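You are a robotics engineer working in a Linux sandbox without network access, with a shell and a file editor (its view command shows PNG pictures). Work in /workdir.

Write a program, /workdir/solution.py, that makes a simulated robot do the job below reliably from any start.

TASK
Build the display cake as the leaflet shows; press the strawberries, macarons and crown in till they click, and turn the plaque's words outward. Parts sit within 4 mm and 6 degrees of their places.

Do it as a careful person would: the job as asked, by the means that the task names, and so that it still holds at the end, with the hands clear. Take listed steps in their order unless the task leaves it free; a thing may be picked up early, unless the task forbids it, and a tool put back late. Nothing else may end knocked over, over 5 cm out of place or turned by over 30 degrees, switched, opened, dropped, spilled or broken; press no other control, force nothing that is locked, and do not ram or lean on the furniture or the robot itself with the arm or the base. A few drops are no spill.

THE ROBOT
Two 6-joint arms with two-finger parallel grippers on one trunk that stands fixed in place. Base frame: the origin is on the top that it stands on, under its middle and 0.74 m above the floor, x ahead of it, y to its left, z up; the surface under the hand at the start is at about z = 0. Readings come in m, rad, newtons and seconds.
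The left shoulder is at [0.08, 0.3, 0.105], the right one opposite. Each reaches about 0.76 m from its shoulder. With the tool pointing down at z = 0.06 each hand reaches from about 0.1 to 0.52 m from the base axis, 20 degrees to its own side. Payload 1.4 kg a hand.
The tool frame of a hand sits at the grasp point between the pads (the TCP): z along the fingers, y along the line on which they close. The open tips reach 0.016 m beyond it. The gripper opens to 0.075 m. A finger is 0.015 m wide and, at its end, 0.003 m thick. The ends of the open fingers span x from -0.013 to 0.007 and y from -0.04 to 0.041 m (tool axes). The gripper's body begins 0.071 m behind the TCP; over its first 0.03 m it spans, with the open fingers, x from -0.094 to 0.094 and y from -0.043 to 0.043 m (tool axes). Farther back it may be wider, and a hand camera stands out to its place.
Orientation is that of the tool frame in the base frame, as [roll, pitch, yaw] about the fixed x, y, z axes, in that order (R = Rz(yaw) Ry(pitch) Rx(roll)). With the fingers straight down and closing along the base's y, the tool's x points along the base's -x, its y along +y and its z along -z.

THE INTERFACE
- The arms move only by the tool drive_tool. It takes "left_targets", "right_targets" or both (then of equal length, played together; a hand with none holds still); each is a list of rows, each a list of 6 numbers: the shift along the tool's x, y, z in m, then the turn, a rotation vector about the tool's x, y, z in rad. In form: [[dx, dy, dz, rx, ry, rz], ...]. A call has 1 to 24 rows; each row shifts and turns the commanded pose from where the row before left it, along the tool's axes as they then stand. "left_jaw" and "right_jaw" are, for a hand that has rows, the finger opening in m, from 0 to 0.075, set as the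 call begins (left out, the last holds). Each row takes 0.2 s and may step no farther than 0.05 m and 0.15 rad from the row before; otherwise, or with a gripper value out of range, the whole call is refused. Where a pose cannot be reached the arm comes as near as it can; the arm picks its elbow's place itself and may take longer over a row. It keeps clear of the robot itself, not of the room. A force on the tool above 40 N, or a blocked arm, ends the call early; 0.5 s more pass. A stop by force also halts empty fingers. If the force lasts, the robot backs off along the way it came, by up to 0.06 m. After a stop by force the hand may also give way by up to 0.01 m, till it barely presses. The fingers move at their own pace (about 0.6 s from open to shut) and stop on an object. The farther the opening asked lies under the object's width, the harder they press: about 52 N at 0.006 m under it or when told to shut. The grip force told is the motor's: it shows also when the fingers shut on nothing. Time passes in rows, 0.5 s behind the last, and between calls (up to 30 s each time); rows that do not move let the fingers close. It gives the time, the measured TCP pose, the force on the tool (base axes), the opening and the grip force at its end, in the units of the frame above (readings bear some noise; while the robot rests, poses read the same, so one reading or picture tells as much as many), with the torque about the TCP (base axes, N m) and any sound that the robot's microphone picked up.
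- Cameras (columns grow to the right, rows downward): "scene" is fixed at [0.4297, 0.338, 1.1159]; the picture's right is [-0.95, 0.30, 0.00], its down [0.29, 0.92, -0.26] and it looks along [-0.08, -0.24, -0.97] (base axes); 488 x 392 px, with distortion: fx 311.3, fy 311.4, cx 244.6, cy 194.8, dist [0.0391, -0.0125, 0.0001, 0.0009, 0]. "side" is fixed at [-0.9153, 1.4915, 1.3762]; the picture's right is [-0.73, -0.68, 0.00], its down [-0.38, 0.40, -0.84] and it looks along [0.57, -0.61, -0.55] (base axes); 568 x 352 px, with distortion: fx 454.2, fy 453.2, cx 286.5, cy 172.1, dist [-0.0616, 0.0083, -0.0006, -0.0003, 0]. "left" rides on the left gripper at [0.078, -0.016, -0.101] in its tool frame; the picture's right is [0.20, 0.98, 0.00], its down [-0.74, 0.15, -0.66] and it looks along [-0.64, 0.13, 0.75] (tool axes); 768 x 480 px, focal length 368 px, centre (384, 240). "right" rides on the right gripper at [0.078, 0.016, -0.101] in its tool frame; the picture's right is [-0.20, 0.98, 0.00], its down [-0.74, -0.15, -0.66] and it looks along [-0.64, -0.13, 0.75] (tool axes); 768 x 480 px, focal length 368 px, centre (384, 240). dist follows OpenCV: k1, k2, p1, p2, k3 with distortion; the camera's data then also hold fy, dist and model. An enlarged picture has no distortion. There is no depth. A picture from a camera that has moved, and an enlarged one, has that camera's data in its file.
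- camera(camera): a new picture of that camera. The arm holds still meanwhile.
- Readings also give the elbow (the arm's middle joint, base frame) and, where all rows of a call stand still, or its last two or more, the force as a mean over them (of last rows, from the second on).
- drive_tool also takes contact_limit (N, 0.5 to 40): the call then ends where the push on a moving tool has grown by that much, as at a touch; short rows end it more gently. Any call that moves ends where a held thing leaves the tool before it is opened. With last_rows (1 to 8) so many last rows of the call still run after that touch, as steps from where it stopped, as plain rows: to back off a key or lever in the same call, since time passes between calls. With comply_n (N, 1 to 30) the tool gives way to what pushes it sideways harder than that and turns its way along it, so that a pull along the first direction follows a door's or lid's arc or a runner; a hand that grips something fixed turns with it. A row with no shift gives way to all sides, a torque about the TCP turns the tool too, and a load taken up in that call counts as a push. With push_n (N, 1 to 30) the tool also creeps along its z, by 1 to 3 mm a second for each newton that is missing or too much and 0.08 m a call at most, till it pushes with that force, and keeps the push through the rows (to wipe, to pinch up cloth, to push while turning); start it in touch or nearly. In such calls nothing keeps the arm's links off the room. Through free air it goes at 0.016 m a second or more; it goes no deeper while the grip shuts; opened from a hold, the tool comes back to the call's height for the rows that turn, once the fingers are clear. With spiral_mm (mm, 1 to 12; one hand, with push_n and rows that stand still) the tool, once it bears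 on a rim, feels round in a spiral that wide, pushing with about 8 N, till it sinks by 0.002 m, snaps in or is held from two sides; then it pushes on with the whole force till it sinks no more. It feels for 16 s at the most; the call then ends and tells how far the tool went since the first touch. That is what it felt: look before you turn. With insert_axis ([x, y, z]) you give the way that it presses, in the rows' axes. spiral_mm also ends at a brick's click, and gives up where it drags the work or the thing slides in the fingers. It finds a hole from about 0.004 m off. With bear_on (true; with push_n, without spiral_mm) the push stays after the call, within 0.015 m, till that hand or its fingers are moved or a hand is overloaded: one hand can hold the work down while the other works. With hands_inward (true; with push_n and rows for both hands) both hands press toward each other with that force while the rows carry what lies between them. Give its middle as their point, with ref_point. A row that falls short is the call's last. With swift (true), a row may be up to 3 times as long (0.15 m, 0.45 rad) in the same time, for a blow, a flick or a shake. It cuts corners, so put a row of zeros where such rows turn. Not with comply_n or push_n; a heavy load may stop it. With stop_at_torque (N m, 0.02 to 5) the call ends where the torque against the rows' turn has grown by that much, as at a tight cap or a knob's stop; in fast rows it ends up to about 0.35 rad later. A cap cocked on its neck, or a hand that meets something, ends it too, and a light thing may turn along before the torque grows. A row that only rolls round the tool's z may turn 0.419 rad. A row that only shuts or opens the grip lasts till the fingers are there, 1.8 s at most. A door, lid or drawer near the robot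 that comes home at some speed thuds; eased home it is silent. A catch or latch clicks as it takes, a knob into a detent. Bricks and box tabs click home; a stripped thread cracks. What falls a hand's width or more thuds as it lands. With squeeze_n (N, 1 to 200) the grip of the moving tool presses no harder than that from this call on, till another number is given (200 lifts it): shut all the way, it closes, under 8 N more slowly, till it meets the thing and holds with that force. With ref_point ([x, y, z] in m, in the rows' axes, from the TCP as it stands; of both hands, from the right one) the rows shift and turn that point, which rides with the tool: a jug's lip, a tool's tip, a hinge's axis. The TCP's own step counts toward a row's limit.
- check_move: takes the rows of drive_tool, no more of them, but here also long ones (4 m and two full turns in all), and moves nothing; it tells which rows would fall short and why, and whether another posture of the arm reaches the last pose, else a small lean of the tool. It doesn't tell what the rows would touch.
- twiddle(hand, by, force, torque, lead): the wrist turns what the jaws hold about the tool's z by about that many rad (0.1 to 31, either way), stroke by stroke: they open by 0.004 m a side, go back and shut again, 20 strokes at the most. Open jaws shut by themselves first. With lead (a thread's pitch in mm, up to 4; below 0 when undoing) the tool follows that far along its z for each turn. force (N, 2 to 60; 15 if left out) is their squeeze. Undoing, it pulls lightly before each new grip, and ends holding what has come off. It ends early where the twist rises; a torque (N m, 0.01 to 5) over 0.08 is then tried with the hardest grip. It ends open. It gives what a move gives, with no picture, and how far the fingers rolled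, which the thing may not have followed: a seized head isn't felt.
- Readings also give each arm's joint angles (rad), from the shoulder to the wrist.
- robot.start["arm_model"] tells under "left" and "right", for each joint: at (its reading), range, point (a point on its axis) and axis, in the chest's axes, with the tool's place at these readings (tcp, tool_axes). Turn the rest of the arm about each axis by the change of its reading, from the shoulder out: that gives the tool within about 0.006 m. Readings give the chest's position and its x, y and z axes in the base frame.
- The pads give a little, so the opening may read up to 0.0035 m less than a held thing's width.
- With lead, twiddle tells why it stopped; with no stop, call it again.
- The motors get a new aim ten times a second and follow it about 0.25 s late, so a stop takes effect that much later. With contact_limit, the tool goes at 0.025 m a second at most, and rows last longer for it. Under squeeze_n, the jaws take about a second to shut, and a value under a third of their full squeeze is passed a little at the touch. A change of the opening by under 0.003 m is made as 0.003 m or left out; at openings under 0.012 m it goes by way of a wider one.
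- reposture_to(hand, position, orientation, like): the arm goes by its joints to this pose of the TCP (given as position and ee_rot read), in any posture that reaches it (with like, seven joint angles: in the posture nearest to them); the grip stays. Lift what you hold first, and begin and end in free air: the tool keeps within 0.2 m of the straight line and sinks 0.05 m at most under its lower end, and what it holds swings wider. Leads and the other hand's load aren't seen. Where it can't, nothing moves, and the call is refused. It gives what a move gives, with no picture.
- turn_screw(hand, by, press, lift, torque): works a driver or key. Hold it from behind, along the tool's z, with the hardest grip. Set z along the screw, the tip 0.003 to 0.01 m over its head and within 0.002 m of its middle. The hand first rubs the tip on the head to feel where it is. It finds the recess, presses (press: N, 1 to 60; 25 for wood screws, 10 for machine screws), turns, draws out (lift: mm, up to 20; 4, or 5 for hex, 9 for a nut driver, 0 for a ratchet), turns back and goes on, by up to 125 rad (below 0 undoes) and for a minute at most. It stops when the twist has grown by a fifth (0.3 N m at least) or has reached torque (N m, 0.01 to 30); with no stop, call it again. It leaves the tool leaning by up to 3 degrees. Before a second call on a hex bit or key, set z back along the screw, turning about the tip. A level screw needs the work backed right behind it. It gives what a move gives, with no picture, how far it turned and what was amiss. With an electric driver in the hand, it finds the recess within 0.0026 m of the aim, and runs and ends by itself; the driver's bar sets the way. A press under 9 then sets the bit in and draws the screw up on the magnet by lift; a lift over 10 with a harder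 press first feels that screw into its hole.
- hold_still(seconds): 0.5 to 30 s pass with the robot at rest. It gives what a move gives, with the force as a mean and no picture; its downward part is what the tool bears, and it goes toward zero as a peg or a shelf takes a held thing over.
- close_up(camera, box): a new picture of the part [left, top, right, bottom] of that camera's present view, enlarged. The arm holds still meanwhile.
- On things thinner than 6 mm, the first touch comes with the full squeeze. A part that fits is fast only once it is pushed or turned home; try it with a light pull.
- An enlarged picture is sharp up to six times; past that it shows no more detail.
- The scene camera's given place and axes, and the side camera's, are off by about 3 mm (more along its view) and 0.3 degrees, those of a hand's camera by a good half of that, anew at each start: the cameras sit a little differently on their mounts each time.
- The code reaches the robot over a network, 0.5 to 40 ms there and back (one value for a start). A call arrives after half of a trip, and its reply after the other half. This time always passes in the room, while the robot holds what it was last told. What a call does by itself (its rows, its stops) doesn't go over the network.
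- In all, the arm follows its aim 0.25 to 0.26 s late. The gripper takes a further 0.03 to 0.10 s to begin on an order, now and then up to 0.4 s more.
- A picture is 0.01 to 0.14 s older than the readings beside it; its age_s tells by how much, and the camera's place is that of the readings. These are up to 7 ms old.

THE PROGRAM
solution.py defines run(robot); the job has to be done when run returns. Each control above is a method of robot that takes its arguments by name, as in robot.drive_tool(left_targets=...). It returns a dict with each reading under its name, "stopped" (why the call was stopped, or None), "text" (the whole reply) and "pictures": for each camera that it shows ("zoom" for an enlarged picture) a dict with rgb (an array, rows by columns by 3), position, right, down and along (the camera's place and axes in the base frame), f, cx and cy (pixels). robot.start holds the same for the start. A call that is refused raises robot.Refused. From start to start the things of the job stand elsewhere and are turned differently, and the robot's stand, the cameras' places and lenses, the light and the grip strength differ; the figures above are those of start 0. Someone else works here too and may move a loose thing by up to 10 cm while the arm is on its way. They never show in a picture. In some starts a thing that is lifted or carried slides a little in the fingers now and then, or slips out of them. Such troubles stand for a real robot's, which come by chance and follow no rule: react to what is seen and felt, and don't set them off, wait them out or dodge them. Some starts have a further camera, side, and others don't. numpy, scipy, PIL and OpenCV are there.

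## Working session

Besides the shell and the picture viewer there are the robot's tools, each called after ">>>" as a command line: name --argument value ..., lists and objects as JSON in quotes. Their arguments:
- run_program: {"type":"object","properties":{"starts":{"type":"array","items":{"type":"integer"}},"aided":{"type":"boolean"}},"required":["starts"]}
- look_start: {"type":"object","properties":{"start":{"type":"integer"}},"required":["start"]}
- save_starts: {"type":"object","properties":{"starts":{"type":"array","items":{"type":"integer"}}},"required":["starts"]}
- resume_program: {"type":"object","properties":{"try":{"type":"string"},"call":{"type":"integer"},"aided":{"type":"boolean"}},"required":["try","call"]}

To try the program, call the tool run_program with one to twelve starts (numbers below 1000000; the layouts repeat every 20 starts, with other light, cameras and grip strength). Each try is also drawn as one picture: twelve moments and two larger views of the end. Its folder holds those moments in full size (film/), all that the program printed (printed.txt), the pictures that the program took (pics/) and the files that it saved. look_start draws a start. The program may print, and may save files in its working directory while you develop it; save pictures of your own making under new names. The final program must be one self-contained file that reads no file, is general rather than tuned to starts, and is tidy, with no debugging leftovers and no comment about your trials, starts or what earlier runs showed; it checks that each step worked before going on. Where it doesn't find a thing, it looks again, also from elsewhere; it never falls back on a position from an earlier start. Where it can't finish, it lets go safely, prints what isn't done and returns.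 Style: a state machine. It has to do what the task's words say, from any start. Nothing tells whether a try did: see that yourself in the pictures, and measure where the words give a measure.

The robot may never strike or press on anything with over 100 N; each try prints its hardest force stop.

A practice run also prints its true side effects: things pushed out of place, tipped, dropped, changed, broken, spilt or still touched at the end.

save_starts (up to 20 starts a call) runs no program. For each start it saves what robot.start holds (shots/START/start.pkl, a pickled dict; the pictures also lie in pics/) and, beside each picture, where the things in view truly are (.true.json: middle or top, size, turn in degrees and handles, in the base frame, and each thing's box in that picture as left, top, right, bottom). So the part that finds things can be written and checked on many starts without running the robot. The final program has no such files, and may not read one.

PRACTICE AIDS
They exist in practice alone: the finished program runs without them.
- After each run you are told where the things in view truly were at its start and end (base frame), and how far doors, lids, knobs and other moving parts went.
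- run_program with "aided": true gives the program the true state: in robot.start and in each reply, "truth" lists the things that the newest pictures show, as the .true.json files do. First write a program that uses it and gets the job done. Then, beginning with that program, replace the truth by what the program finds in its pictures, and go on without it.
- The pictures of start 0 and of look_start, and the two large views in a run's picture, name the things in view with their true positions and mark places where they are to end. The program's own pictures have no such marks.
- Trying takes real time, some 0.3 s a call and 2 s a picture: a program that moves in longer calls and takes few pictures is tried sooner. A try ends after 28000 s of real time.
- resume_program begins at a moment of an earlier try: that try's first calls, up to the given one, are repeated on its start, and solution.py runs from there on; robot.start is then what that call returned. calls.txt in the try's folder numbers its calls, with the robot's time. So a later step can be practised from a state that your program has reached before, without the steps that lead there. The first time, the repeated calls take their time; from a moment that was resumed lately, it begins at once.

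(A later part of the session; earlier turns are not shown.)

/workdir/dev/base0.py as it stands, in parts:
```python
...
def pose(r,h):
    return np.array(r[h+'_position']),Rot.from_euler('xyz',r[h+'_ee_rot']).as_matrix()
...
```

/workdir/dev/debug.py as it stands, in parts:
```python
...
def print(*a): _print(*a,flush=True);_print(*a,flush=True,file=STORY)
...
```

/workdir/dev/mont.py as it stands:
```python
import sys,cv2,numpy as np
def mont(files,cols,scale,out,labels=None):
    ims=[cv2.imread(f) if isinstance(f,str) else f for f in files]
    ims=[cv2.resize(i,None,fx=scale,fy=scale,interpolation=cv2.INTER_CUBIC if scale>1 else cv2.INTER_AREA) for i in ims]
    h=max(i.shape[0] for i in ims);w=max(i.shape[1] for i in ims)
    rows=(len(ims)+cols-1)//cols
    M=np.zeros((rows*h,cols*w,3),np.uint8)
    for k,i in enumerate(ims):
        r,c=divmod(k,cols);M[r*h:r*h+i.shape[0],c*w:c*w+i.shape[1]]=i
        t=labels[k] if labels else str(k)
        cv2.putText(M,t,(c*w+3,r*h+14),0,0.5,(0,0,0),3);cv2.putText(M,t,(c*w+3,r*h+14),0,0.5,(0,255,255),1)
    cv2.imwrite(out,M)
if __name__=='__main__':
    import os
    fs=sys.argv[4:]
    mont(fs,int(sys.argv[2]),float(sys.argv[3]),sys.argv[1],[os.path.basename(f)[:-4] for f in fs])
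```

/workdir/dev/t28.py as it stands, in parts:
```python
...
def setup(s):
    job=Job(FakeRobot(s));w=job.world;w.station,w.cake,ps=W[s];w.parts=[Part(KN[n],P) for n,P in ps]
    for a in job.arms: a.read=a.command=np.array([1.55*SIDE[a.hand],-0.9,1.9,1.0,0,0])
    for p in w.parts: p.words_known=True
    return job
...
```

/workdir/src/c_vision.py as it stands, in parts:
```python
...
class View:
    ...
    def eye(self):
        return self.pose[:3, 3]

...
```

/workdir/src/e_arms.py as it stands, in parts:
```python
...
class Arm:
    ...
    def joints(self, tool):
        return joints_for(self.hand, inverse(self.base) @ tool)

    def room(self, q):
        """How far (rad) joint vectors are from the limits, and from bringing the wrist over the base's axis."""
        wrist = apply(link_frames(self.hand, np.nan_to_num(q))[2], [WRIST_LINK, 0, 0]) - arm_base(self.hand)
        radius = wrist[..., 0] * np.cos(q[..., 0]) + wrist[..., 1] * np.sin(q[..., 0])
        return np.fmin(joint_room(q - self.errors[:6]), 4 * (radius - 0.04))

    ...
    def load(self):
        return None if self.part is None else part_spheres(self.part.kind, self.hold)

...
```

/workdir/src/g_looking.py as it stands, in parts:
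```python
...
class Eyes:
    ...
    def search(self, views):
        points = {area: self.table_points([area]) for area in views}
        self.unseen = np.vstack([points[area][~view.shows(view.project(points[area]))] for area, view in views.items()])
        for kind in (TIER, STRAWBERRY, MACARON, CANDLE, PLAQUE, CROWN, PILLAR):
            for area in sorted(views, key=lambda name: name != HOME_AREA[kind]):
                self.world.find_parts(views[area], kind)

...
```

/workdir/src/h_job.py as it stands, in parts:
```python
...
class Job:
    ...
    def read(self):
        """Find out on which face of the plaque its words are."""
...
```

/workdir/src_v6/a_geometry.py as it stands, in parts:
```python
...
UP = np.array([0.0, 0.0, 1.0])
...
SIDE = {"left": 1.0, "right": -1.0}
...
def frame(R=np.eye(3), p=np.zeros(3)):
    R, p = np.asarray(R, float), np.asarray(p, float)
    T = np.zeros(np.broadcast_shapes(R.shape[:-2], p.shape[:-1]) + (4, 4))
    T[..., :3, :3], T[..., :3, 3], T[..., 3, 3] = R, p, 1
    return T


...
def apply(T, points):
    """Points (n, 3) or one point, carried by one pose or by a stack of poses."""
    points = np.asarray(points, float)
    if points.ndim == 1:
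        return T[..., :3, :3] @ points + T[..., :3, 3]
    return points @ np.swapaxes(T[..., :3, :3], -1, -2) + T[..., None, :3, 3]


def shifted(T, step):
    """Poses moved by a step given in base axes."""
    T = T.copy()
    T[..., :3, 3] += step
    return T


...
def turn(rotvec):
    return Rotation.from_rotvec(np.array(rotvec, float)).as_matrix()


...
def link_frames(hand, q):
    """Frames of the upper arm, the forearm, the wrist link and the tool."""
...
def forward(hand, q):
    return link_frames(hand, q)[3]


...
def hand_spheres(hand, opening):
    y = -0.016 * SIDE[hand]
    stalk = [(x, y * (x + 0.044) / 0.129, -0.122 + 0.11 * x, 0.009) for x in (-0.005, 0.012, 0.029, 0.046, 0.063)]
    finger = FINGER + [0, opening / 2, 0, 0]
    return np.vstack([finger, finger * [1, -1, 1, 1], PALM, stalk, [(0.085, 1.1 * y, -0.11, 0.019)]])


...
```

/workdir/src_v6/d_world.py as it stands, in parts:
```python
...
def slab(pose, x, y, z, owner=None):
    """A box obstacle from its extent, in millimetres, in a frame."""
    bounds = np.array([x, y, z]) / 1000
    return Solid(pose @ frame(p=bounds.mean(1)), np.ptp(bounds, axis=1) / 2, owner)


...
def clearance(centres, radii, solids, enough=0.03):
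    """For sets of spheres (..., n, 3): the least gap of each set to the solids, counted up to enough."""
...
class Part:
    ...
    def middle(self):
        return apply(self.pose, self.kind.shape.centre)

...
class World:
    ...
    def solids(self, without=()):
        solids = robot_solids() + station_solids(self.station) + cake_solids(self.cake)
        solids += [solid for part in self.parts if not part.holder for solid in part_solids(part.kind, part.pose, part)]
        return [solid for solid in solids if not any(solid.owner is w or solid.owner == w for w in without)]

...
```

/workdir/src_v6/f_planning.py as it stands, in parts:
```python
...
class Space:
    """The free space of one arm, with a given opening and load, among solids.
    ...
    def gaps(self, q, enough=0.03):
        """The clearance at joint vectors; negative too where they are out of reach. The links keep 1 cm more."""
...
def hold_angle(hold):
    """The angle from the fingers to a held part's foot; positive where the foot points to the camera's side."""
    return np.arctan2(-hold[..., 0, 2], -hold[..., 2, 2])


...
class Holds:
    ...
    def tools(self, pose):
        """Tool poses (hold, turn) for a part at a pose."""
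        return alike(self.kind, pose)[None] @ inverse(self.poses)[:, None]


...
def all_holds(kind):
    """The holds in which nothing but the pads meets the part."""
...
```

```bash
cd /workdir && cat dev/t28.py; ls shots | tr '\n' ' '; ls shots/0 shots/0/pics; cat > dev/t58.py <<'E'
import json,glob,numpy as np
for s in range(20):
    T={}
    for f in glob.glob(f'shots/{s}/pics/*.true.json'):
        d=json.load(open(f))
        for t in (d if isinstance(d,list) else d.get('things',d)): T[t['name']+str(np.round(t['centre'],2))]=t
    out=[]
    for t in T.values():
        c=np.array(t['centre']);r=np.hypot(c[0]-.06,abs(c[1])-.3)
        if r<0.16: out.append('%s r%.0f (%.0f,%.0f) tilt %d'%(t['name'][:14],r*1000,(c[0]-.06)*1000,(abs(c[1])-.3)*1000,t.get('tilt',-1)))
    print(s,len(T),out)
E
python3 dev/t58.py; grep -h calib runs/01[5-9]_*/story.txt | cut -c1-130
```

```text
# offline planning survey over the saved worlds
exec(open('dev/lib.py').read())
class FakeRobot:
    Refused=RuntimeError
    def __init__(s,n): s.start=pickle.load(open(f'shots/{n}/start.pkl','rb'))
W=pickle.load(open('dev/worlds.pkl','rb'));KN={k.name:k for k in KINDS}
def setup(s):
    job=Job(FakeRobot(s));w=job.world;w.station,w.cake,ps=W[s];w.parts=[Part(KN[n],P) for n,P in ps]
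    for a in job.arms: a.read=a.command=np.array([1.55*SIDE[a.hand],-0.9,1.9,1.0,0,0])
    for p in w.parts: p.words_known=True
    return job
def tilt(T): return round(float(np.degrees(angle_between(T[:3,2],UP))))
if __name__=='__main__':
  for s in map(int,sys.argv[1:]):
    job=setup(s);w=job.world;out=[];t=time.time()
    while True:
        st=job.choose()
        if st is State.FINISH: break
        if st is State.REVIEW: continue
        if st is State.SEARCH: ss=job.open_seats();out.append('NO %s %d/%d'%(ss[0].kind.name,len(ss),w.missing(ss[0].kind)));[setattr(x,'given_up',True) for x in ss];continue
        p=job.plan;arm,part=p.arm,p.part;arm.part,arm.hold,part.holder,arm.width=part,p.hold,arm,p.width-0.002;job.arm=arm;job.handovers=0
        txt='%s%d %s%.0f(%.0f)'%(part.kind.name[:2],tilt(part.pose),arm.hand[0].upper(),np.degrees(hold_angle(p.hold)),p.merit)
        job.look_at_hold=lambda a:True
        while True:
            st=job.inspect();p=job.plan
            if st is State.HAND_OVER:
                job.handovers+=1;arm.part=None;arm.width=0.075;arm=job.arm=p.arm;arm.part,arm.hold,part.holder,arm.width=part,p.hold,arm,p.width-0.002;txt+=' H%.0f(%.0f)'%(np.degrees(hold_angle(p.hold)),p.merit)
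            else: break
        if st is State.PLACE: txt+=' P(%.0f)'%p.merit;seat=job.seat
        else:
            p=job.planner.set_down(arm,job.prospects);part.failures+=1
            out.append(txt+' SETDOWN(%.0f)'%p.merit)
            if p: part.pose=p.pose
            else: part.failures=99
            part.holder=None;arm.part=None;arm.width=0.075;continue
        w.fill(seat,part);seat.clicked=True;part.holder=None;arm.part=None;arm.width=0.075
        if part.kind is CROWN: txt+='p%.0f'%best_of(job.planner.press(a,seat) for a in job.arms).merit
        out.append(txt)
    print(s,'%.0fs'%(time.time()-t),' | '.join(out),flush=True)
0 1 10 11 12 13 14 15 16 17 18 19 2 3 4 5 6 7 8 9 shots/0:
pics
start.pkl

shots/0/pics:
000_left.json
000_left.png
000_left.true.json
000_right.json
000_right.png
000_right.true.json
000_scene.json
000_scene.png
000_scene.true.json
000_side.json
000_side.png
000_side.true.json
0 16 ['model strawber r155 (150,39) tilt 107']
1 16 ['greeting plaqu r158 (147,58) tilt 0']
2 16 []
3 16 []
4 16 ['model strawber r93 (60,71) tilt 106']
5 16 ['model strawber r148 (144,-35) tilt 98']
6 16 ['model strawber r159 (158,19) tilt 89']
7 16 ['model strawber r154 (76,-134) tilt 106']
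8 16 []
9 16 ['model candle r160 (129,94) tilt 0', 'model strawber r108 (108,0) tilt 107']
10 16 []
11 16 ['model strawber r83 (77,-30) tilt 107']
12 16 []
13 16 []
14 16 ['model strawber r126 (69,-106) tilt 119']
15 16 []
16 16 ['model strawber r118 (105,-54) tilt 106']
17 16 ['upper tier r148 (148,11) tilt 0']
18 16 ['model strawber r143 (114,-86) tilt 106']
19 16 ['model strawber r120 (113,-39) tilt 106']
[  89] calib left True [  0.  -1. -10. -55.  -3.  36. -14.  -9.   0.   4.  -7.  -1.   1.   1.  -2.   2.  -0.] [0.4 0.3 0.3 0.5 0.6
[ 159] calib right True [ 14.   2.   3.  -4. -45.  -2.   1.  -6.   0.  -4. -12.   1.  -1.   2.   1.   1.   0.] [0.2 0.5 0.5 0.5 0.
[  90] calib left True [  2.  -8. -12. -57.   1.   5. -12.   4.  -0.   2.  -0.  -2.  -0.   1.   3.  -2.   0.] [0.3 0.4 0.3 0.5 0.3
[ 146] calib right True [-19.   6.  -6.  58.  57. -16.  17.   2.  -5.  -7. -13.  -1.   2.   3.   0.  -1.  -1.] [0.6 0.4 0.5 0.1 0.
[  77] calib left True [ -4.  -1.   1. -16.  34.  15.  -4. -13.  -0.   2. -14.   0.  -2.   1.   3.  -2.   0.] [0.6 0.8 0.3 0.4 0.3
[ 142] calib right True [  8.  -2.  -3. -73. -29. -50. -17.  -4.   4.   3.  -6.   0.   2.   1.  -3.  -4.  -1.] [2.5 0.5 1.  0.4 0.
[  80] calib left True [ 10.   2.  -1. -19. -17. -86.  -5.  10.  -1.   3. -14.  -1.  -1.   2.   1.   0.  -0.] [0.2 0.6 0.4 0.3 1. 
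[ 139] calib right True [  8.  -4.   4. -27.  -8. -10.  -4.   7.   1.  -3.  -9.  -1.   0.  -1.   2.  -0.  -0.] [0.3 0.2 0.5 0.4 0.
[  67] calib left True [ -9.   1. -12.  28. -11. -43.   8.   6.  -4.   5. -10.  -3.  -0.   3.   1.  -2.   0.] [0.4 0.3 0.5 0.8 0.9
[ 125] calib right True [ -6.   3.  -9. -27.   4. -56.  -8.   3.  -0.  -2. -12.   1.   1.  -1.  -0.   2.  -0.] [0.3 0.3 0.2 0.5 0.
[  92] calib left True [  6.  -8. -10. -60.   1.   7. -18.  -2.   1.   2.   1.   2.   2.  -1.  -1.   1.  -0.] [0.4 0.2 0.2 0.6 0.2
[ 159] calib right True [-11.   8.  -8.  61.  56. -14.  17.  -4.  -4.  -8. -15.   1.  -0.   2.   0.   1.   0.] [1.  0.4 0.4 0.6 0.
[  66] calib left True [ -5.  -2.  -5. -11.  36.  20.   3.  -3.  -1.  -0. -11.   2.   0.   1.  -2.   2.  -0.] [0.7 0.5 0.4 0.3 0.5
[ 141] calib right True [  9.   0.  -3. -77. -29. -43. -10.   6.   4.   4.  -8.   2.  -0.  -2.   2.   0.   0.] [0.4 0.4 0.5 0.5 0.
[  83] calib left True [  1.   0.  -5. -15. -15. -86.   3.   6.  -1.   1. -10.   1.  -1.  -1.  -0.   0.   0.] [0.3 0.6 0.7 0.7 0.3
[ 132] calib right True [ -4.  -4.  -4. -22.  -8.  -8.  -2.   4.  -0.  -3.  -7.  -1.   0.  -1.   0.  -0.  -0.] [0.5 0.3 0.3 0.2 0.
```

```bash
cd /workdir && cat > dev/t57.py <<'E'
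exec(open('dev/lib.py').read())
import re
np.set_printoptions(precision=1,suppress=True,linewidth=220)
S=[]
for f in('014_start0','016_start4','020_start4'):
  for hand,path,oq,w,ow,text in pickle.load(open('runs/%s/self.pkl'%f,'rb')):
    m=re.search(r'\(row (\d+): ([^;]*); short by ([\d.]+) m',text)
    if m and 'body' in m.group(2):
        k=int(m.group(1));S.append((hand,path[k],w,oq,f,float(m.group(3))*1000))
        if f[:3]!='020': S.append((hand,path[k-1],w,oq,f,0))
    elif not m: S.append((hand,path[-1],w,oq,f,0))
C=[];Y=[];F=[];N=[];TT=[];Wd=[]
for hand,q,w,oq,f,sh in S:
    h=hand_spheres(hand,w);T=forward(hand,q);c=apply(T,h[:,:3]);s=np.sign(c[0,1])
    c=(c-[0.06,0.3*s,0])*1000
    if np.hypot(*c[0,:2])<200 and s==SIDE[hand] and np.hypot(*T[:2,3])>0.22: C.append(c);Y.append(q[0]);F.append(sh);N.append(f[:3]=='020')
C,Y,F,N=map(np.array,(C,Y,F,N));R=h[:,3]*1000;H=h[:,:3]*1000;print(len(C),(F>0).sum(),N.sum())
grp=np.where(H[:,0]>70,3,np.where(H[:,2]<-70,2,np.where(H[:,2]<-15,1,0)))
def sd(d): return np.linalg.norm(np.maximum(d,0),axis=-1)+np.minimum(d.max(-1),0)
U=C[...,0]*np.cos(Y)[:,None]+C[...,1]*np.sin(Y)[:,None];V=-C[...,0]*np.sin(Y)[:,None]+C[...,1]*np.cos(Y)[:,None]
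def G(x,parts=False):
    g1=sd(np.stack([np.abs(C[...,0])-x[0],np.abs(C[...,1])-x[1],C[...,2]-x[2]],-1))-x[3]
    g2=sd(np.stack([np.hypot(U-x[10],V)-x[4],np.maximum(x[5]-C[...,2],C[...,2]-x[6])],-1))-x[3]
    g=np.stack([g1,g2])-R-np.r_[0,x[7:10]][grp]
    return g if parts else g.min((0,2))
def res(x): g=G(x);return np.r_[np.log1p(np.exp(np.where(F>0,g,-g)/1.5))*1.5,0.05*(x-x0)*wt]
for wt in (np.r_[np.ones(7),99,99,99,99],np.r_[np.ones(7),99,99,99,1],np.ones(11)):
  x0=np.array([14,86,53,17,41,84,119.,0.01,0.01,0.01,0.01]);x=least_squares(res,x0,loss='soft_l1',f_scale=2).x;print(x)
  for xx in (x0,x):
    g=G(xx);print('  fail',np.percentile(g[(F>0)&N],[50,80,90,97,100]),'ok',np.percentile(g[(F==0)&N],[0,3,10,20]),'| old fail',np.percentile(g[(F>0)&~N],[50,80,90,97,100]),'ok',np.percentile(g[(F==0)&~N],[0,3,10,20]))
E
python3 dev/t57.py
```

```text
1466 526 700
[ 12.7  81.3  46.6  24.   24.1  91.6 121.    0.1  -0.1  -0.   15. ]
  fail [-1.2  2.7  5.8  8.7 11.5] ok [-5.9 -0.8  2.2  4.5] | old fail [ 2.   4.8  7.   9.5 24.2] ok [-21.4  -5.1  -0.9   2.2]
  fail [-3.9 -0.2  1.6  4.3  7.3] ok [-8.4 -2.8  0.3  2. ] | old fail [-0.6  1.6  3.4  5.3 17.8] ok [-27.2  -6.1  -1.9   0.5]
[ 13.5  82.   47.   23.2  18.9  90.6 124.3  -0.2   0.    0.1  21.7]
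  fail [-1.2  2.7  5.8  8.7 11.5] ok [-5.9 -0.8  2.2  4.5] | old fail [ 2.   4.8  7.   9.5 24.2] ok [-21.4  -5.1  -0.9   2.2]
  fail [-4.1 -0.2  2.1  4.2  7. ] ok [-9.6 -2.7  0.4  2.1] | old fail [-0.8  1.5  3.2  7.1 17.2] ok [-27.2  -7.1  -1.8   0.4]
[ 13.1  81.9  46.9  23.6  18.5  89.9 124.2  -0.5  -0.1  -0.   21.9]
  fail [-1.2  2.7  5.8  8.7 11.5] ok [-5.9 -0.8  2.2  4.5] | old fail [ 2.   4.8  7.   9.5 24.2] ok [-21.4  -5.1  -0.9   2.2]
  fail [-4.2 -0.   2.1  4.2  7. ] ok [-9.4 -2.8  0.4  2. ] | old fail [-0.9  1.4  3.2  7.  17.1] ok [-27.2  -7.1  -1.9   0.4]
```

```bash
cd /workdir && python3 - <<'E'
src=open('dev/t57.py').read().split('def G(')[0]
exec(src)
def report(G,x0):
    def res(x): g=G(x);return np.r_[np.log1p(np.exp(np.where(F>0,g,-g)/1.5))*1.5,0.05*(x-x0)]
    r=least_squares(res,x0,loss='soft_l1',f_scale=2);x=r.x;print(x,r.cost.round())
    g=G(x);print('  fail',np.percentile(g[(F>0)&N],[50,80,90,97,100]),'ok',np.percentile(g[(F==0)&N],[0,3,10,20]),'| old fail',np.percentile(g[(F>0)&~N],[50,80,90,97,100]),'ok',np.percentile(g[(F==0)&~N],[0,3,10,20]))
def box(x): return sd(np.stack([np.abs(C[...,0])-x[0],np.abs(C[...,1])-x[1],C[...,2]-x[2]],-1))
Z=C[...,2]-105
def G1(x): return (np.minimum(box(x),np.sqrt((U-20)**2+V**2+Z**2)-x[4])-x[3]-R).min(1)
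def G2(x): return (np.minimum(box(x),sd(np.stack([np.hypot(U-20,Z)-x[4],np.abs(V)-x[5]],-1)))-x[3]-R).min(1)
def G3(x): return (np.min([box(x),sd(np.stack([np.hypot(U-20,Z)-x[4],np.abs(V)-x[5]],-1)),sd(np.stack([np.hypot(U,V)-x[6],C[...,2]-x[7]],-1))],0)-x[3]-R).min(1)
report(G1,np.array([13,82,47,23,25.]));report(G2,np.array([13,82,47,23,20,20.]));report(G3,np.array([13,82,47,23,20,20.,25,60]))
E
```

```text
1466 526 700
[15.3 83.8 48.3 20.7 25.6] 1269.0
  fail [-4.3 -0.3  2.1  5.3 11.4] ok [-6.6 -3.1 -0.5  2.1] | old fail [-0.6  1.6  3.2  6.4 15.9] ok [-26.5  -6.2  -1.4   0.4]
[11.5 80.6 45.8 25.3 20.1  8.5] 1332.0
  fail [-4.4 -0.6  1.7  5.8 11.7] ok [-6.4 -3.6 -0.4  2.1] | old fail [-0.9  1.8  3.4  7.6 16.8] ok [-27.3  -5.9  -1.5   0.5]
[11.6 80.6 45.8 25.3 20.1  8.5  4.8 60. ] 1333.0
  fail [-4.4 -0.6  1.7  5.8 11.7] ok [-6.4 -3.6 -0.4  2.1] | old fail [-0.9  1.8  3.4  7.6 16.8] ok [-27.3  -5.9  -1.5   0.5]
```

```bash
cd /workdir && grep -n -B1 -A3 "may not" runs/019_start24/story.txt | cut -c1-170 | head -70; cat > dev/t59.py <<'E'
exec(open('dev/t28.py').read().split("if __name__")[0])
np.set_printoptions(precision=1,suppress=True,linewidth=220)
BOX=slab(np.eye(4),(45,75),(216,384),(0,48))
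def keep(arm,q,w):
    r=q-arm.errors[:6];h=hand_spheres('left',w);fr=link_frames('left',r);c=apply(fr[3],h[:,:3])
    return np.minimum(clearance(c,h[:,3]+0.021,[BOX]),(np.linalg.norm(c-fr[0][...,None,:3,3],axis=-1)-h[:,3]-0.046).min(-1))
KEEP_OUT=[]
for s,err in((4,[6,-8,-10,-60,1,7,-18,-2,1,2,1]),(11,[0]*11)):
    job=setup(s);w=job.world;arm=job.arms[0];e=arm.errors=np.r_[err,np.zeros(6)]/1000;arm.base=frame(turn([e[9],e[10],0]),e[6:9])
    part=min(w.parts,key=lambda p:np.linalg.norm(p.middle[:2]-[.06,.3]));print(s,part.middle*1000,part.pose[:3,2]*100)
    if s==4: part.pose=shifted(part.pose,np.array([.123,.375,.015])-part.middle)
    holds=all_holds(part.kind);tools=holds.tools(part.pose);q=arm.joints(tools);room=arm.room(q);ok=room>0.0
    I=np.argwhere(ok);q=q[ok];g=Space(arm,w.solids([part]),0.043).gaps(q);k=keep(arm,q,0.043);sc=np.minimum(g+0.003,k)
    for j in np.argsort(-sc)[:14]:
        T=tools[tuple(I[j])];qq=arm.joints(np.stack([shifted(T,UP*z) for z in(0.01,0.02,0.045)]));qb=arm.joints(np.stack([T@frame(p=-UP*z) for z in(0.01,0.02,0.045)]))
        print('angle %.0f firm %.0f gap %.1f keep %.1f room %.2f'%(np.degrees(hold_angle(holds.poses[I[j][0]])),holds.firmness[I[j][0]],g[j]*1000,k[j]*1000,room[ok][j]),'z',T[:3,2]*100,'y',T[:3,1]*100,'up',keep(arm,qq,0.043)*1000,arm.room(qq)*100,'back',keep(arm,qb,0.043)*1000,arm.room(qb)*100)
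E
python3 dev/t59.py
```

```text
114-[ 515] PICK left strawberry tilt 106 at [118. 369.  15.] merit -21.1 angle 80 w 30 tool tilt 28 cpu 1.6
115:pick: the left arm may not go there
116-[ 515] REVIEW
117-[ 515] resurvey  {} cake [351.1 120.3] tilts ca0 ca0 ca0 ca0 pl0 st106 ma35 ma36 ma3 ma4 cr1 pi1 pi1 pi1 pi1 st87
118-[ 515] PICK left strawberry tilt 106 at [118. 369.  15.] merit -29.1 angle -110 w 30 tool tilt 18 cpu 1.5
119:pick: the left arm may not go there
120-[ 515] REVIEW
121-[ 515] resurvey  {} cake [351.1 120.3] tilts ca0 ca0 ca0 ca0 pl0 st106 ma35 ma36 ma3 ma4 cr1 pi1 pi1 pi1 pi1 st87
122-[ 515] PICK left strawberry tilt 87 at [435. 272.  16.] merit -29.9 angle 100 w 30 tool tilt 13 cpu 1.6
--
160-[ 709] PICK left strawberry tilt 106 at [118. 369.  15.] merit -36.0 angle 90 w 30 tool tilt 18 cpu 0.7
161:pick: the left arm may not go there
162-[ 719] REVIEW
163-[ 719] resurvey  {} cake [350.3 120.3] tilts ca0 ca0 ca0 ca0 pl0 st106 ma35 ma3 pi1 pi1 pi1 pi1 ma38 ma156 cr82
164-[ 719] PICK left strawberry tilt 106 at [118. 369.  15.] merit -41.7 angle 80 w 30 tool tilt 28 cpu 0.7
--
167-[ 731] d103_look_strawberry q0.78 sh0.96 moved [-0.1  1.9  1. ] turned 0 TRUE err [-174.8  202.   -77.2] tilt 105/0
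168:pick: the left arm may not go there
169-[ 732] REVIEW
170-[ 739] resurvey  {} cake [350.3 120.2] tilts ca0 ca0 ca0 ca0 pl0 st105 ma35 ma3 pi1 pi1 pi1 pi1 ma38 ma156 cr82
171-[ 739] PICK left strawberry tilt 105 at [117. 371.  14.] merit -46.2 angle 110 w 30 tool tilt 13 cpu 0.7
172:pick: the left arm may not go there
173-[ 739] REVIEW
174-[ 739] resurvey  {} cake [350.3 120.2] tilts ca0 ca0 ca0 ca0 pl0 st105 ma35 ma3 pi1 pi1 pi1 pi1 ma38 ma156 cr82
175-[ 739] PICK left strawberry tilt 105 at [117. 371.  14.] merit -49.5 angle -90 w 30 tool tilt 20 cpu 0.7
176:pick: the left arm may not go there
177-[ 739] REVIEW
178-[ 739] resurvey  {} cake [350.2 120.2] tilts ca0 ca0 ca0 ca0 pl0 st105 ma35 ma3 pi1 pi1 pi1 pi1 ma38 ma156 cr82
179-[ 739] PICK left strawberry tilt 105 at [117. 371.  14.] merit -57.1 angle 80 w 30 tool tilt 26 cpu 0.7
180-[ 751] d113_look_strawberry q0.73 sh0.94 moved [-0.4 -0.2  0.4] turned 0 TRUE err [-175.2  201.9  -76.9] tilt 106/0
181:pick: the left arm may not go there
182-[ 752] REVIEW
183-[ 759] resurvey  {} cake [350.2 120.2] tilts ca0 ca0 ca0 ca0 pl0 st106 ma35 ma3 pi1 pi1 pi1 pi1 ma38 ma156 cr82
184-[ 759] PICK left strawberry tilt 106 at [117. 370.  14.] merit -60.9 angle -90 w 30 tool tilt 21 cpu 0.7
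185:pick: the left arm may not go there
186-[ 759] REVIEW
187-[ 759] resurvey  {} cake [350.2 120.2] tilts ca0 ca0 ca0 ca0 pl0 st106 ma35 ma3 pi1 pi1 pi1 pi1 ma38 ma156 cr82
188-[ 759] PICK left strawberry tilt 106 at [117. 370.  14.] merit -64.6 angle 110 w 30 tool tilt 13 cpu 0.7
189:pick: the left arm may not go there
190-[ 759] REVIEW
191-[ 759] resurvey  {} cake [350.2 120.2] tilts ca0 ca0 ca0 ca0 pl0 st106 ma35 ma3 pi1 pi1 pi1 pi1 ma38 ma156 cr82
192-[ 759] PICK left strawberry tilt 106 at [117. 370.  14.] merit -72.5 angle 80 w 30 tool tilt 26 cpu 0.7
--
194-[ 773] d124_look_strawberry q0.76 sh0.95 moved [ 0.3 -1.2 -0. ] turned 1 TRUE err [-174.8  200.4  -78.2] tilt 106/0
195:pick: the left arm may not go there
196-[ 773] REVIEW
197-[ 779] resurvey  {} cake [350.2 120.2] tilts ca0 ca0 ca0 ca0 pl0 st106 ma35 ma3 pi1 pi1 pi1 pi1 ma38 ma156 cr82
198-[ 779] SEARCH
4 [120.  370.5  14.4] [ 74.9 -58.5 -31. ]
angle 80 firm -1 gap 2.7 keep 5.1 room 0.39 z [-39.4  26.  -88.2] y [60.6 79.5 -3.7] up [3.6 2.3 3.7] [33.4 28.4 16.3] back [ 6.5  8.  14.6] [33.8 29.2 18.4]
angle 110 firm -1 gap 0.8 keep 10.2 room 0.30 z [-17.5 -31.4 -93.3] y [ 47.8  80.2 -35.9] up [10.4 10.2 10.4] [24.8 20.1  8.8] back [12.2 14.2 22.8] [25.2 21.  10.9]
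angle 100 firm -1 gap 0.5 keep 3.5 room 0.36 z [-23.4  -8.2 -96.9] y [ 55.   81.  -20.1] up [2.4 2.8 5.6] [30.9 26.1 14.7] back [ 4.8  7.5 15.5] [31.4 27.  16.7]
angle -100 firm -1 gap 0.1 keep 5.2 room 0.24 z [-32.2 -22.1 -92.1] y [-47.8 -80.2  35.9] up [8.1 7.7 8.8] [18.8 14.1  2.8] back [11.9 15.  25.4] [19.4 15.3  5.6]
angle 120 firm -1 gap 0.0 keep 8.3 room 0.28 z [ -2.3 -39.8 -91.7] y [ 47.8  80.2 -35.9] up [7.9 7.2 8.4] [23.6 18.9  7.7] back [11.  13.6 18.2] [24.  19.7  9.4]
angle -90 firm -1 gap -0.7 keep 10.3 room 0.19 z [-45.9 -12.1 -88. ] y [-47.8 -80.2  35.9] up [10.5 10.5 10.9] [14.6 10.  -1.3] back [14.5 18.3 28.6] [15.2 11.2  1.5]
angle 130 firm -1 gap -0.8 keep 6.2 room 0.26 z [ 13.  -46.9 -87.4] y [ 47.8  80.2 -35.9] up [5.4 5.2 7. ] [21.  16.2  4.9] back [ 8.5 11.5 14.5] [21.3 16.9  6.4]
angle 80 firm 0 gap -0.0 keep 2.1 room 0.40 z [-39.4  26.  -88.2] y [60.6 79.5 -3.7] up [2.3 0.7 1.8] [35.2 30.1 17.9] back [ 5.3  6.2 12.2] [35.6 30.9 20. ]
angle -80 firm -1 gap -1.3 keep 11.9 room 0.07 z [-58.2  -1.8 -81.3] y [-47.8 -80.2  35.9] up [12.  12.2 13. ] [ 6.9  4.9 -6.3] back [17.7 22.8 30. ] [ 5.4  4.  -3.5]
angle 140 firm -1 gap -1.4 keep 5.5 room 0.22 z [ 27.9 -52.6 -80.3] y [ 47.8  80.2 -35.9] up [4.2 4.4 6.2] [16.9 12.1  0.6] back [ 7.6  9.5 11.3] [17.1 12.7  2.2]
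angle -80 firm -1 gap 2.0 keep 1.4 room 0.03 z [-49.4  12.1 -86.1] y [-55.  -81.   20.1] up [1.4 2.  5.9] [ 2.6  2.7 -1.6] back [ 4.3  7.7 18.2] [ 0.5 -1.6 -6.3]
angle 150 firm -1 gap -1.8 keep 2.2 room 0.15 z [ 41.9 -56.8 -70.9] y [ 47.8  80.2 -35.9] up [4.3 3.7 5.5] [11.7  6.8 -4.8] back [3.6 4.6 6.8] [11.7  7.6 -2.7]
angle -110 firm -1 gap -2.1 keep 4.7 room 0.20 z [-24.7 -44.3 -86.2] y [-39.1 -76.8  50.7] up [11.5 15.5 13.3] [15.1 10.5 -0.8] back [12.4 19.7 30. ] [15.7 11.8  2.3]
angle 80 firm -1 gap 1.7 keep 0.8 room 0.43 z [-28.6  39.3 -87.4] y [64.3 75.5 12.9] up [-3.5 -6.3 -5.8] [37.7 32.4 19.8] back [-1.8 -2.9  1.1] [37.9 33.  21.4]
11 [135.5 267.4  15.2] [-94.1 -24.6 -23.1]
angle -110 firm -1 gap 3.2 keep 5.5 room 0.40 z [-17.8  19.6 -96.4] y [-30.1  92.2  24.3] up [4.1 3.6 2.6] [35.3 30.5 19. ] back [ 6.1  7.7 12.2] [35.8 31.4 21. ]
angle -120 firm -1 gap 1.8 keep 16.1 room 0.38 z [-33.8  13.5 -93.1] y [-30.1  92.2  24.3] up [14.  11.8  7. ] [33.2 28.4 16.9] back [17.5 18.9 23.3] [33.8 29.5 19.4]
angle -110 firm -1 gap 6.9 keep 3.3 room 0.42 z [-13.1   4.2 -99. ] y [-27.   96.    7.6] up [1.7 1.1 0.9] [38.8 34.  22.7] back [3.  3.7 6.9] [39.1 34.6 24.1]
angle -110 firm -1 gap -0.1 keep 10.0 room 0.35 z [-22.9  34.3 -91.1] y [-32.3  85.6  40.3] up [8.9 7.3 4.8] [30.5 25.7 14.1] back [12.  13.6 19.8] [31.  26.7 16.5]
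angle -120 firm -1 gap -0.5 keep 19.2 room 0.33 z [-38.5  27.  -88.2] y [-32.3  85.6  40.3] up [16.3 14.4  7.7] [28.7 24.  12.5] back [20.7 23.3 28.2] [29.2 25.1 15.1]
angle -110 firm 0 gap -0.9 keep 4.2 room 0.42 z [-17.8  19.6 -96.4] y [-30.1  92.2  24.3] up [2.1 1.5 0.5] [36.9 32.1 20.4] back [ 4.1  5.5 10. ] [37.4 33.  22.5]
angle -120 firm 0 gap -1.1 keep 14.0 room 0.40 z [-33.8  13.5 -93.1] y [-30.1  92.2  24.3] up [11.8  9.4  4.8] [34.8 29.9 18.2] back [15.3 16.5 21.1] [35.4 31.1 20.8]
angle -110 firm 0 gap 2.7 keep 1.3 room 0.41 z [-13.1   4.2 -99. ] y [-27.   96.    7.6] up [ 0.2 -1.1 -1.4] [40.4 35.5 24.1] back [1.5 1.5 4.6] [40.7 36.2 25.5]
angle -100 firm -1 gap -0.3 keep 1.1 room 0.36 z [ -6.7  40.4 -91.2] y [-32.3  85.6  40.3] up [0.  0.3 1.1] [30.8 26.  14.4] back [ 2.   4.3 10.5] [31.2 26.8 16.2]
angle -110 firm -1 gap -3.0 keep 16.6 room 0.29 z [-28.4  47.6 -83.3] y [-33.5  76.4  55.1] up [14.  12.6  7.1] [24.6 19.9  8.4] back [18.6 21.6 28.1] [25.1 20.9 11. ]
angle -110 firm -1 gap -3.1 keep 1.4 room 0.38 z [ -9.  -11.7 -98.9] y [-23.1  96.9  -9.4] up [1.2 0.6 0. ] [38.1 35.8 24.6] back [2.2 2.8 4.5] [38.4 36.2 25.4]
angle -100 firm -1 gap -3.4 keep 9.1 room 0.30 z [-12.3  54.4 -83. ] y [-33.5  76.4  55.1] up [8.  6.5 4.8] [24.9 20.1  8.5] back [11.7 13.7 21.4] [25.4 21.1 11. ]
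angle -120 firm -1 gap -3.4 keep 23.0 room 0.28 z [-43.5  39.3 -81. ] y [-33.5  76.4  55.1] up [20.3 17.5  7.8] [23.1 18.5  7.3] back [25.8 28.8 30. ] [23.6 19.6  9.8]
angle -120 firm -1 gap -3.6 keep 15.3 room 0.42 z [-29.5  -0.7 -95.6] y [-27.   96.    7.6] up [13.1 10.9  6.7] [36.5 31.6 20. ] back [16.  16.8 20. ] [37.  32.7 22.3]
```

```bash
cd /workdir && grep -n -m3 -B14 -A3 "steps farther" runs/019_start23/story.txt | cut -c1-260 | head -50; tail -12 runs/019_start23/log.txt | cut -c1-400
```

```text
233-[ 798] d139_held_candle w6.9 q0.61 sh0.82 moved [ 3.8 -0.2 -0.7] angle 40->40 side 0.1 TRUE err [ 0.3 -1.3  1.2] tilt 1/1
234-[ 798] PLACE right seat 16 merit -1.6 angle 40 w 9 tool tilt 40 cpu 0.4
235-[ 803] d140_seat sh 0.77 n 119 [ 1.   1.   0.9  0.1  0.3 -8.2]
236-[ 803] d141_held_candle w6.9 q0.48 sh0.84 moved [ 0.1 -0.5 -0.1] angle 40->40 side 0.1 TRUE err [-0.5 -1.5  1.1] tilt 0/1
237-[ 804] d142_seat sh 0.66 n 119 [ 0.7  0.6  0.3  0.4  0.4 -5.9]
238-[ 804] d143_held_candle w6.9 q0.42 sh0.85 moved [-0.2 -0.2  0.1] angle 40->40 side 0.1 TRUE err [ 0.1 -1.6 -0. ] tilt 2/2
239-[ 816]    bear 14N 28.6, 16N 27.5, 11N 28.0
240-[ 816]    lower False [   7.7    5.4   28.   115.6 -164.2    0.5]
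241-[ 818] d144_seat sh 0.57 n 111 [-4.7 -2.8 -1.9 -0.6 -2.3 -6.1]
242-[ 818] d145_held_candle w6.9 q0.38 sh0.91 moved [-0.3  0.8  0.2] angle 40->40 side 0.1 TRUE err [-3.2 -3.4 -2.9] tilt 3/3
243-[ 830]    bear 18N 24.7, 19N 21.0, 16N 24.1
244-[ 830]    lower False [   7.7    6.7   24.1  110.5 -158.8    3.7]
245-[ 831] d146_seat sh 0.74 n 180 [0. 0. 0. 0. 0. 0.]
246-[ 831] d147_held_candle w6.9 NONE q0.00 sh0.00 moved [0. 0. 0.] angle 40->40 side 0.1 TRUE err [43.4 36.8 66.4] tilt 2/28
247:place: row 1 steps farther than a row can; nothing moved
248:recover: row 1 steps farther than a row can; nothing moved
249:recover: row 1 steps farther than a row can; nothing moved
250-recover: row 1 steps farther than a row can; nothing moved
251-recover: row 1 steps farther than a row can; nothing moved
252-recover: row 1 steps farther than a row can; nothing moved
drive_tool {'right_targets': 1, 'right_jaw': 0.0}
t: 870.7 | left_position: [0.1116, 0.6271, 0.3184] | left_force: [0.5, 0.7, 2.4] | left_mean force: [0.59, 1.62, 2.3] | left_moment: [-0.07, -0.08, -0.02] | left_grip_width: 0.0456 | left_finger_force: 0.2 | right_position: [0.3301, -0.0943, 0.1678] | right_force: [-0.7, 0.2, 1.3] | right_mean force: [-0.34, 0.39, 1.49] | right_moment: [0.03, 0.04, -0.02] | right_grip_width: 0.0069 | right_finger_
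check_move {'right_targets': 10}
every row is in reach
drive_tool {'right_targets': 1, 'right_jaw': 0.0}
t: 875.5 | left_position: [0.1116, 0.6271, 0.3184] | left_force: [0.0, 1.8, 3.5] | left_mean force: [1.0, 1.48, 2.48] | left_moment: [-0.07, -0.02, -0.04] | left_grip_width: 0.0456 | left_finger_force: 0.1 | right_position: [0.3301, -0.0943, 0.1678] | right_force: [0.2, 0.5, 1.4] | right_mean force: [-0.3, 0.47, 1.75] | right_moment: [0.02, 0.08, -0.02] | right_grip_width: 0.0069 | right_finger_fo
check_move {'right_targets': 10}
every row is in reach
drive_tool {'right_targets': 1, 'right_jaw': 0.0}
t: 880.5 | left_position: [0.1116, 0.6271, 0.3184] | left_force: [0.0, 1.4, 2.6] | left_mean force: [0.69, 1.48, 2.55] | left_moment: [-0.04, -0.05, 0.0] | left_grip_width: 0.0456 | left_finger_force: 0.1 | right_position: [0.3301, -0.0943, 0.1678] | right_force: [-0.1, -0.1, 1.6] | right_mean force: [-0.19, 0.37, 1.7] | right_moment: [0.01, 0.05, -0.02] | right_grip_width: 0.0069 | right_finger_f
check_move {'right_targets': 10}
every row is in reach
```

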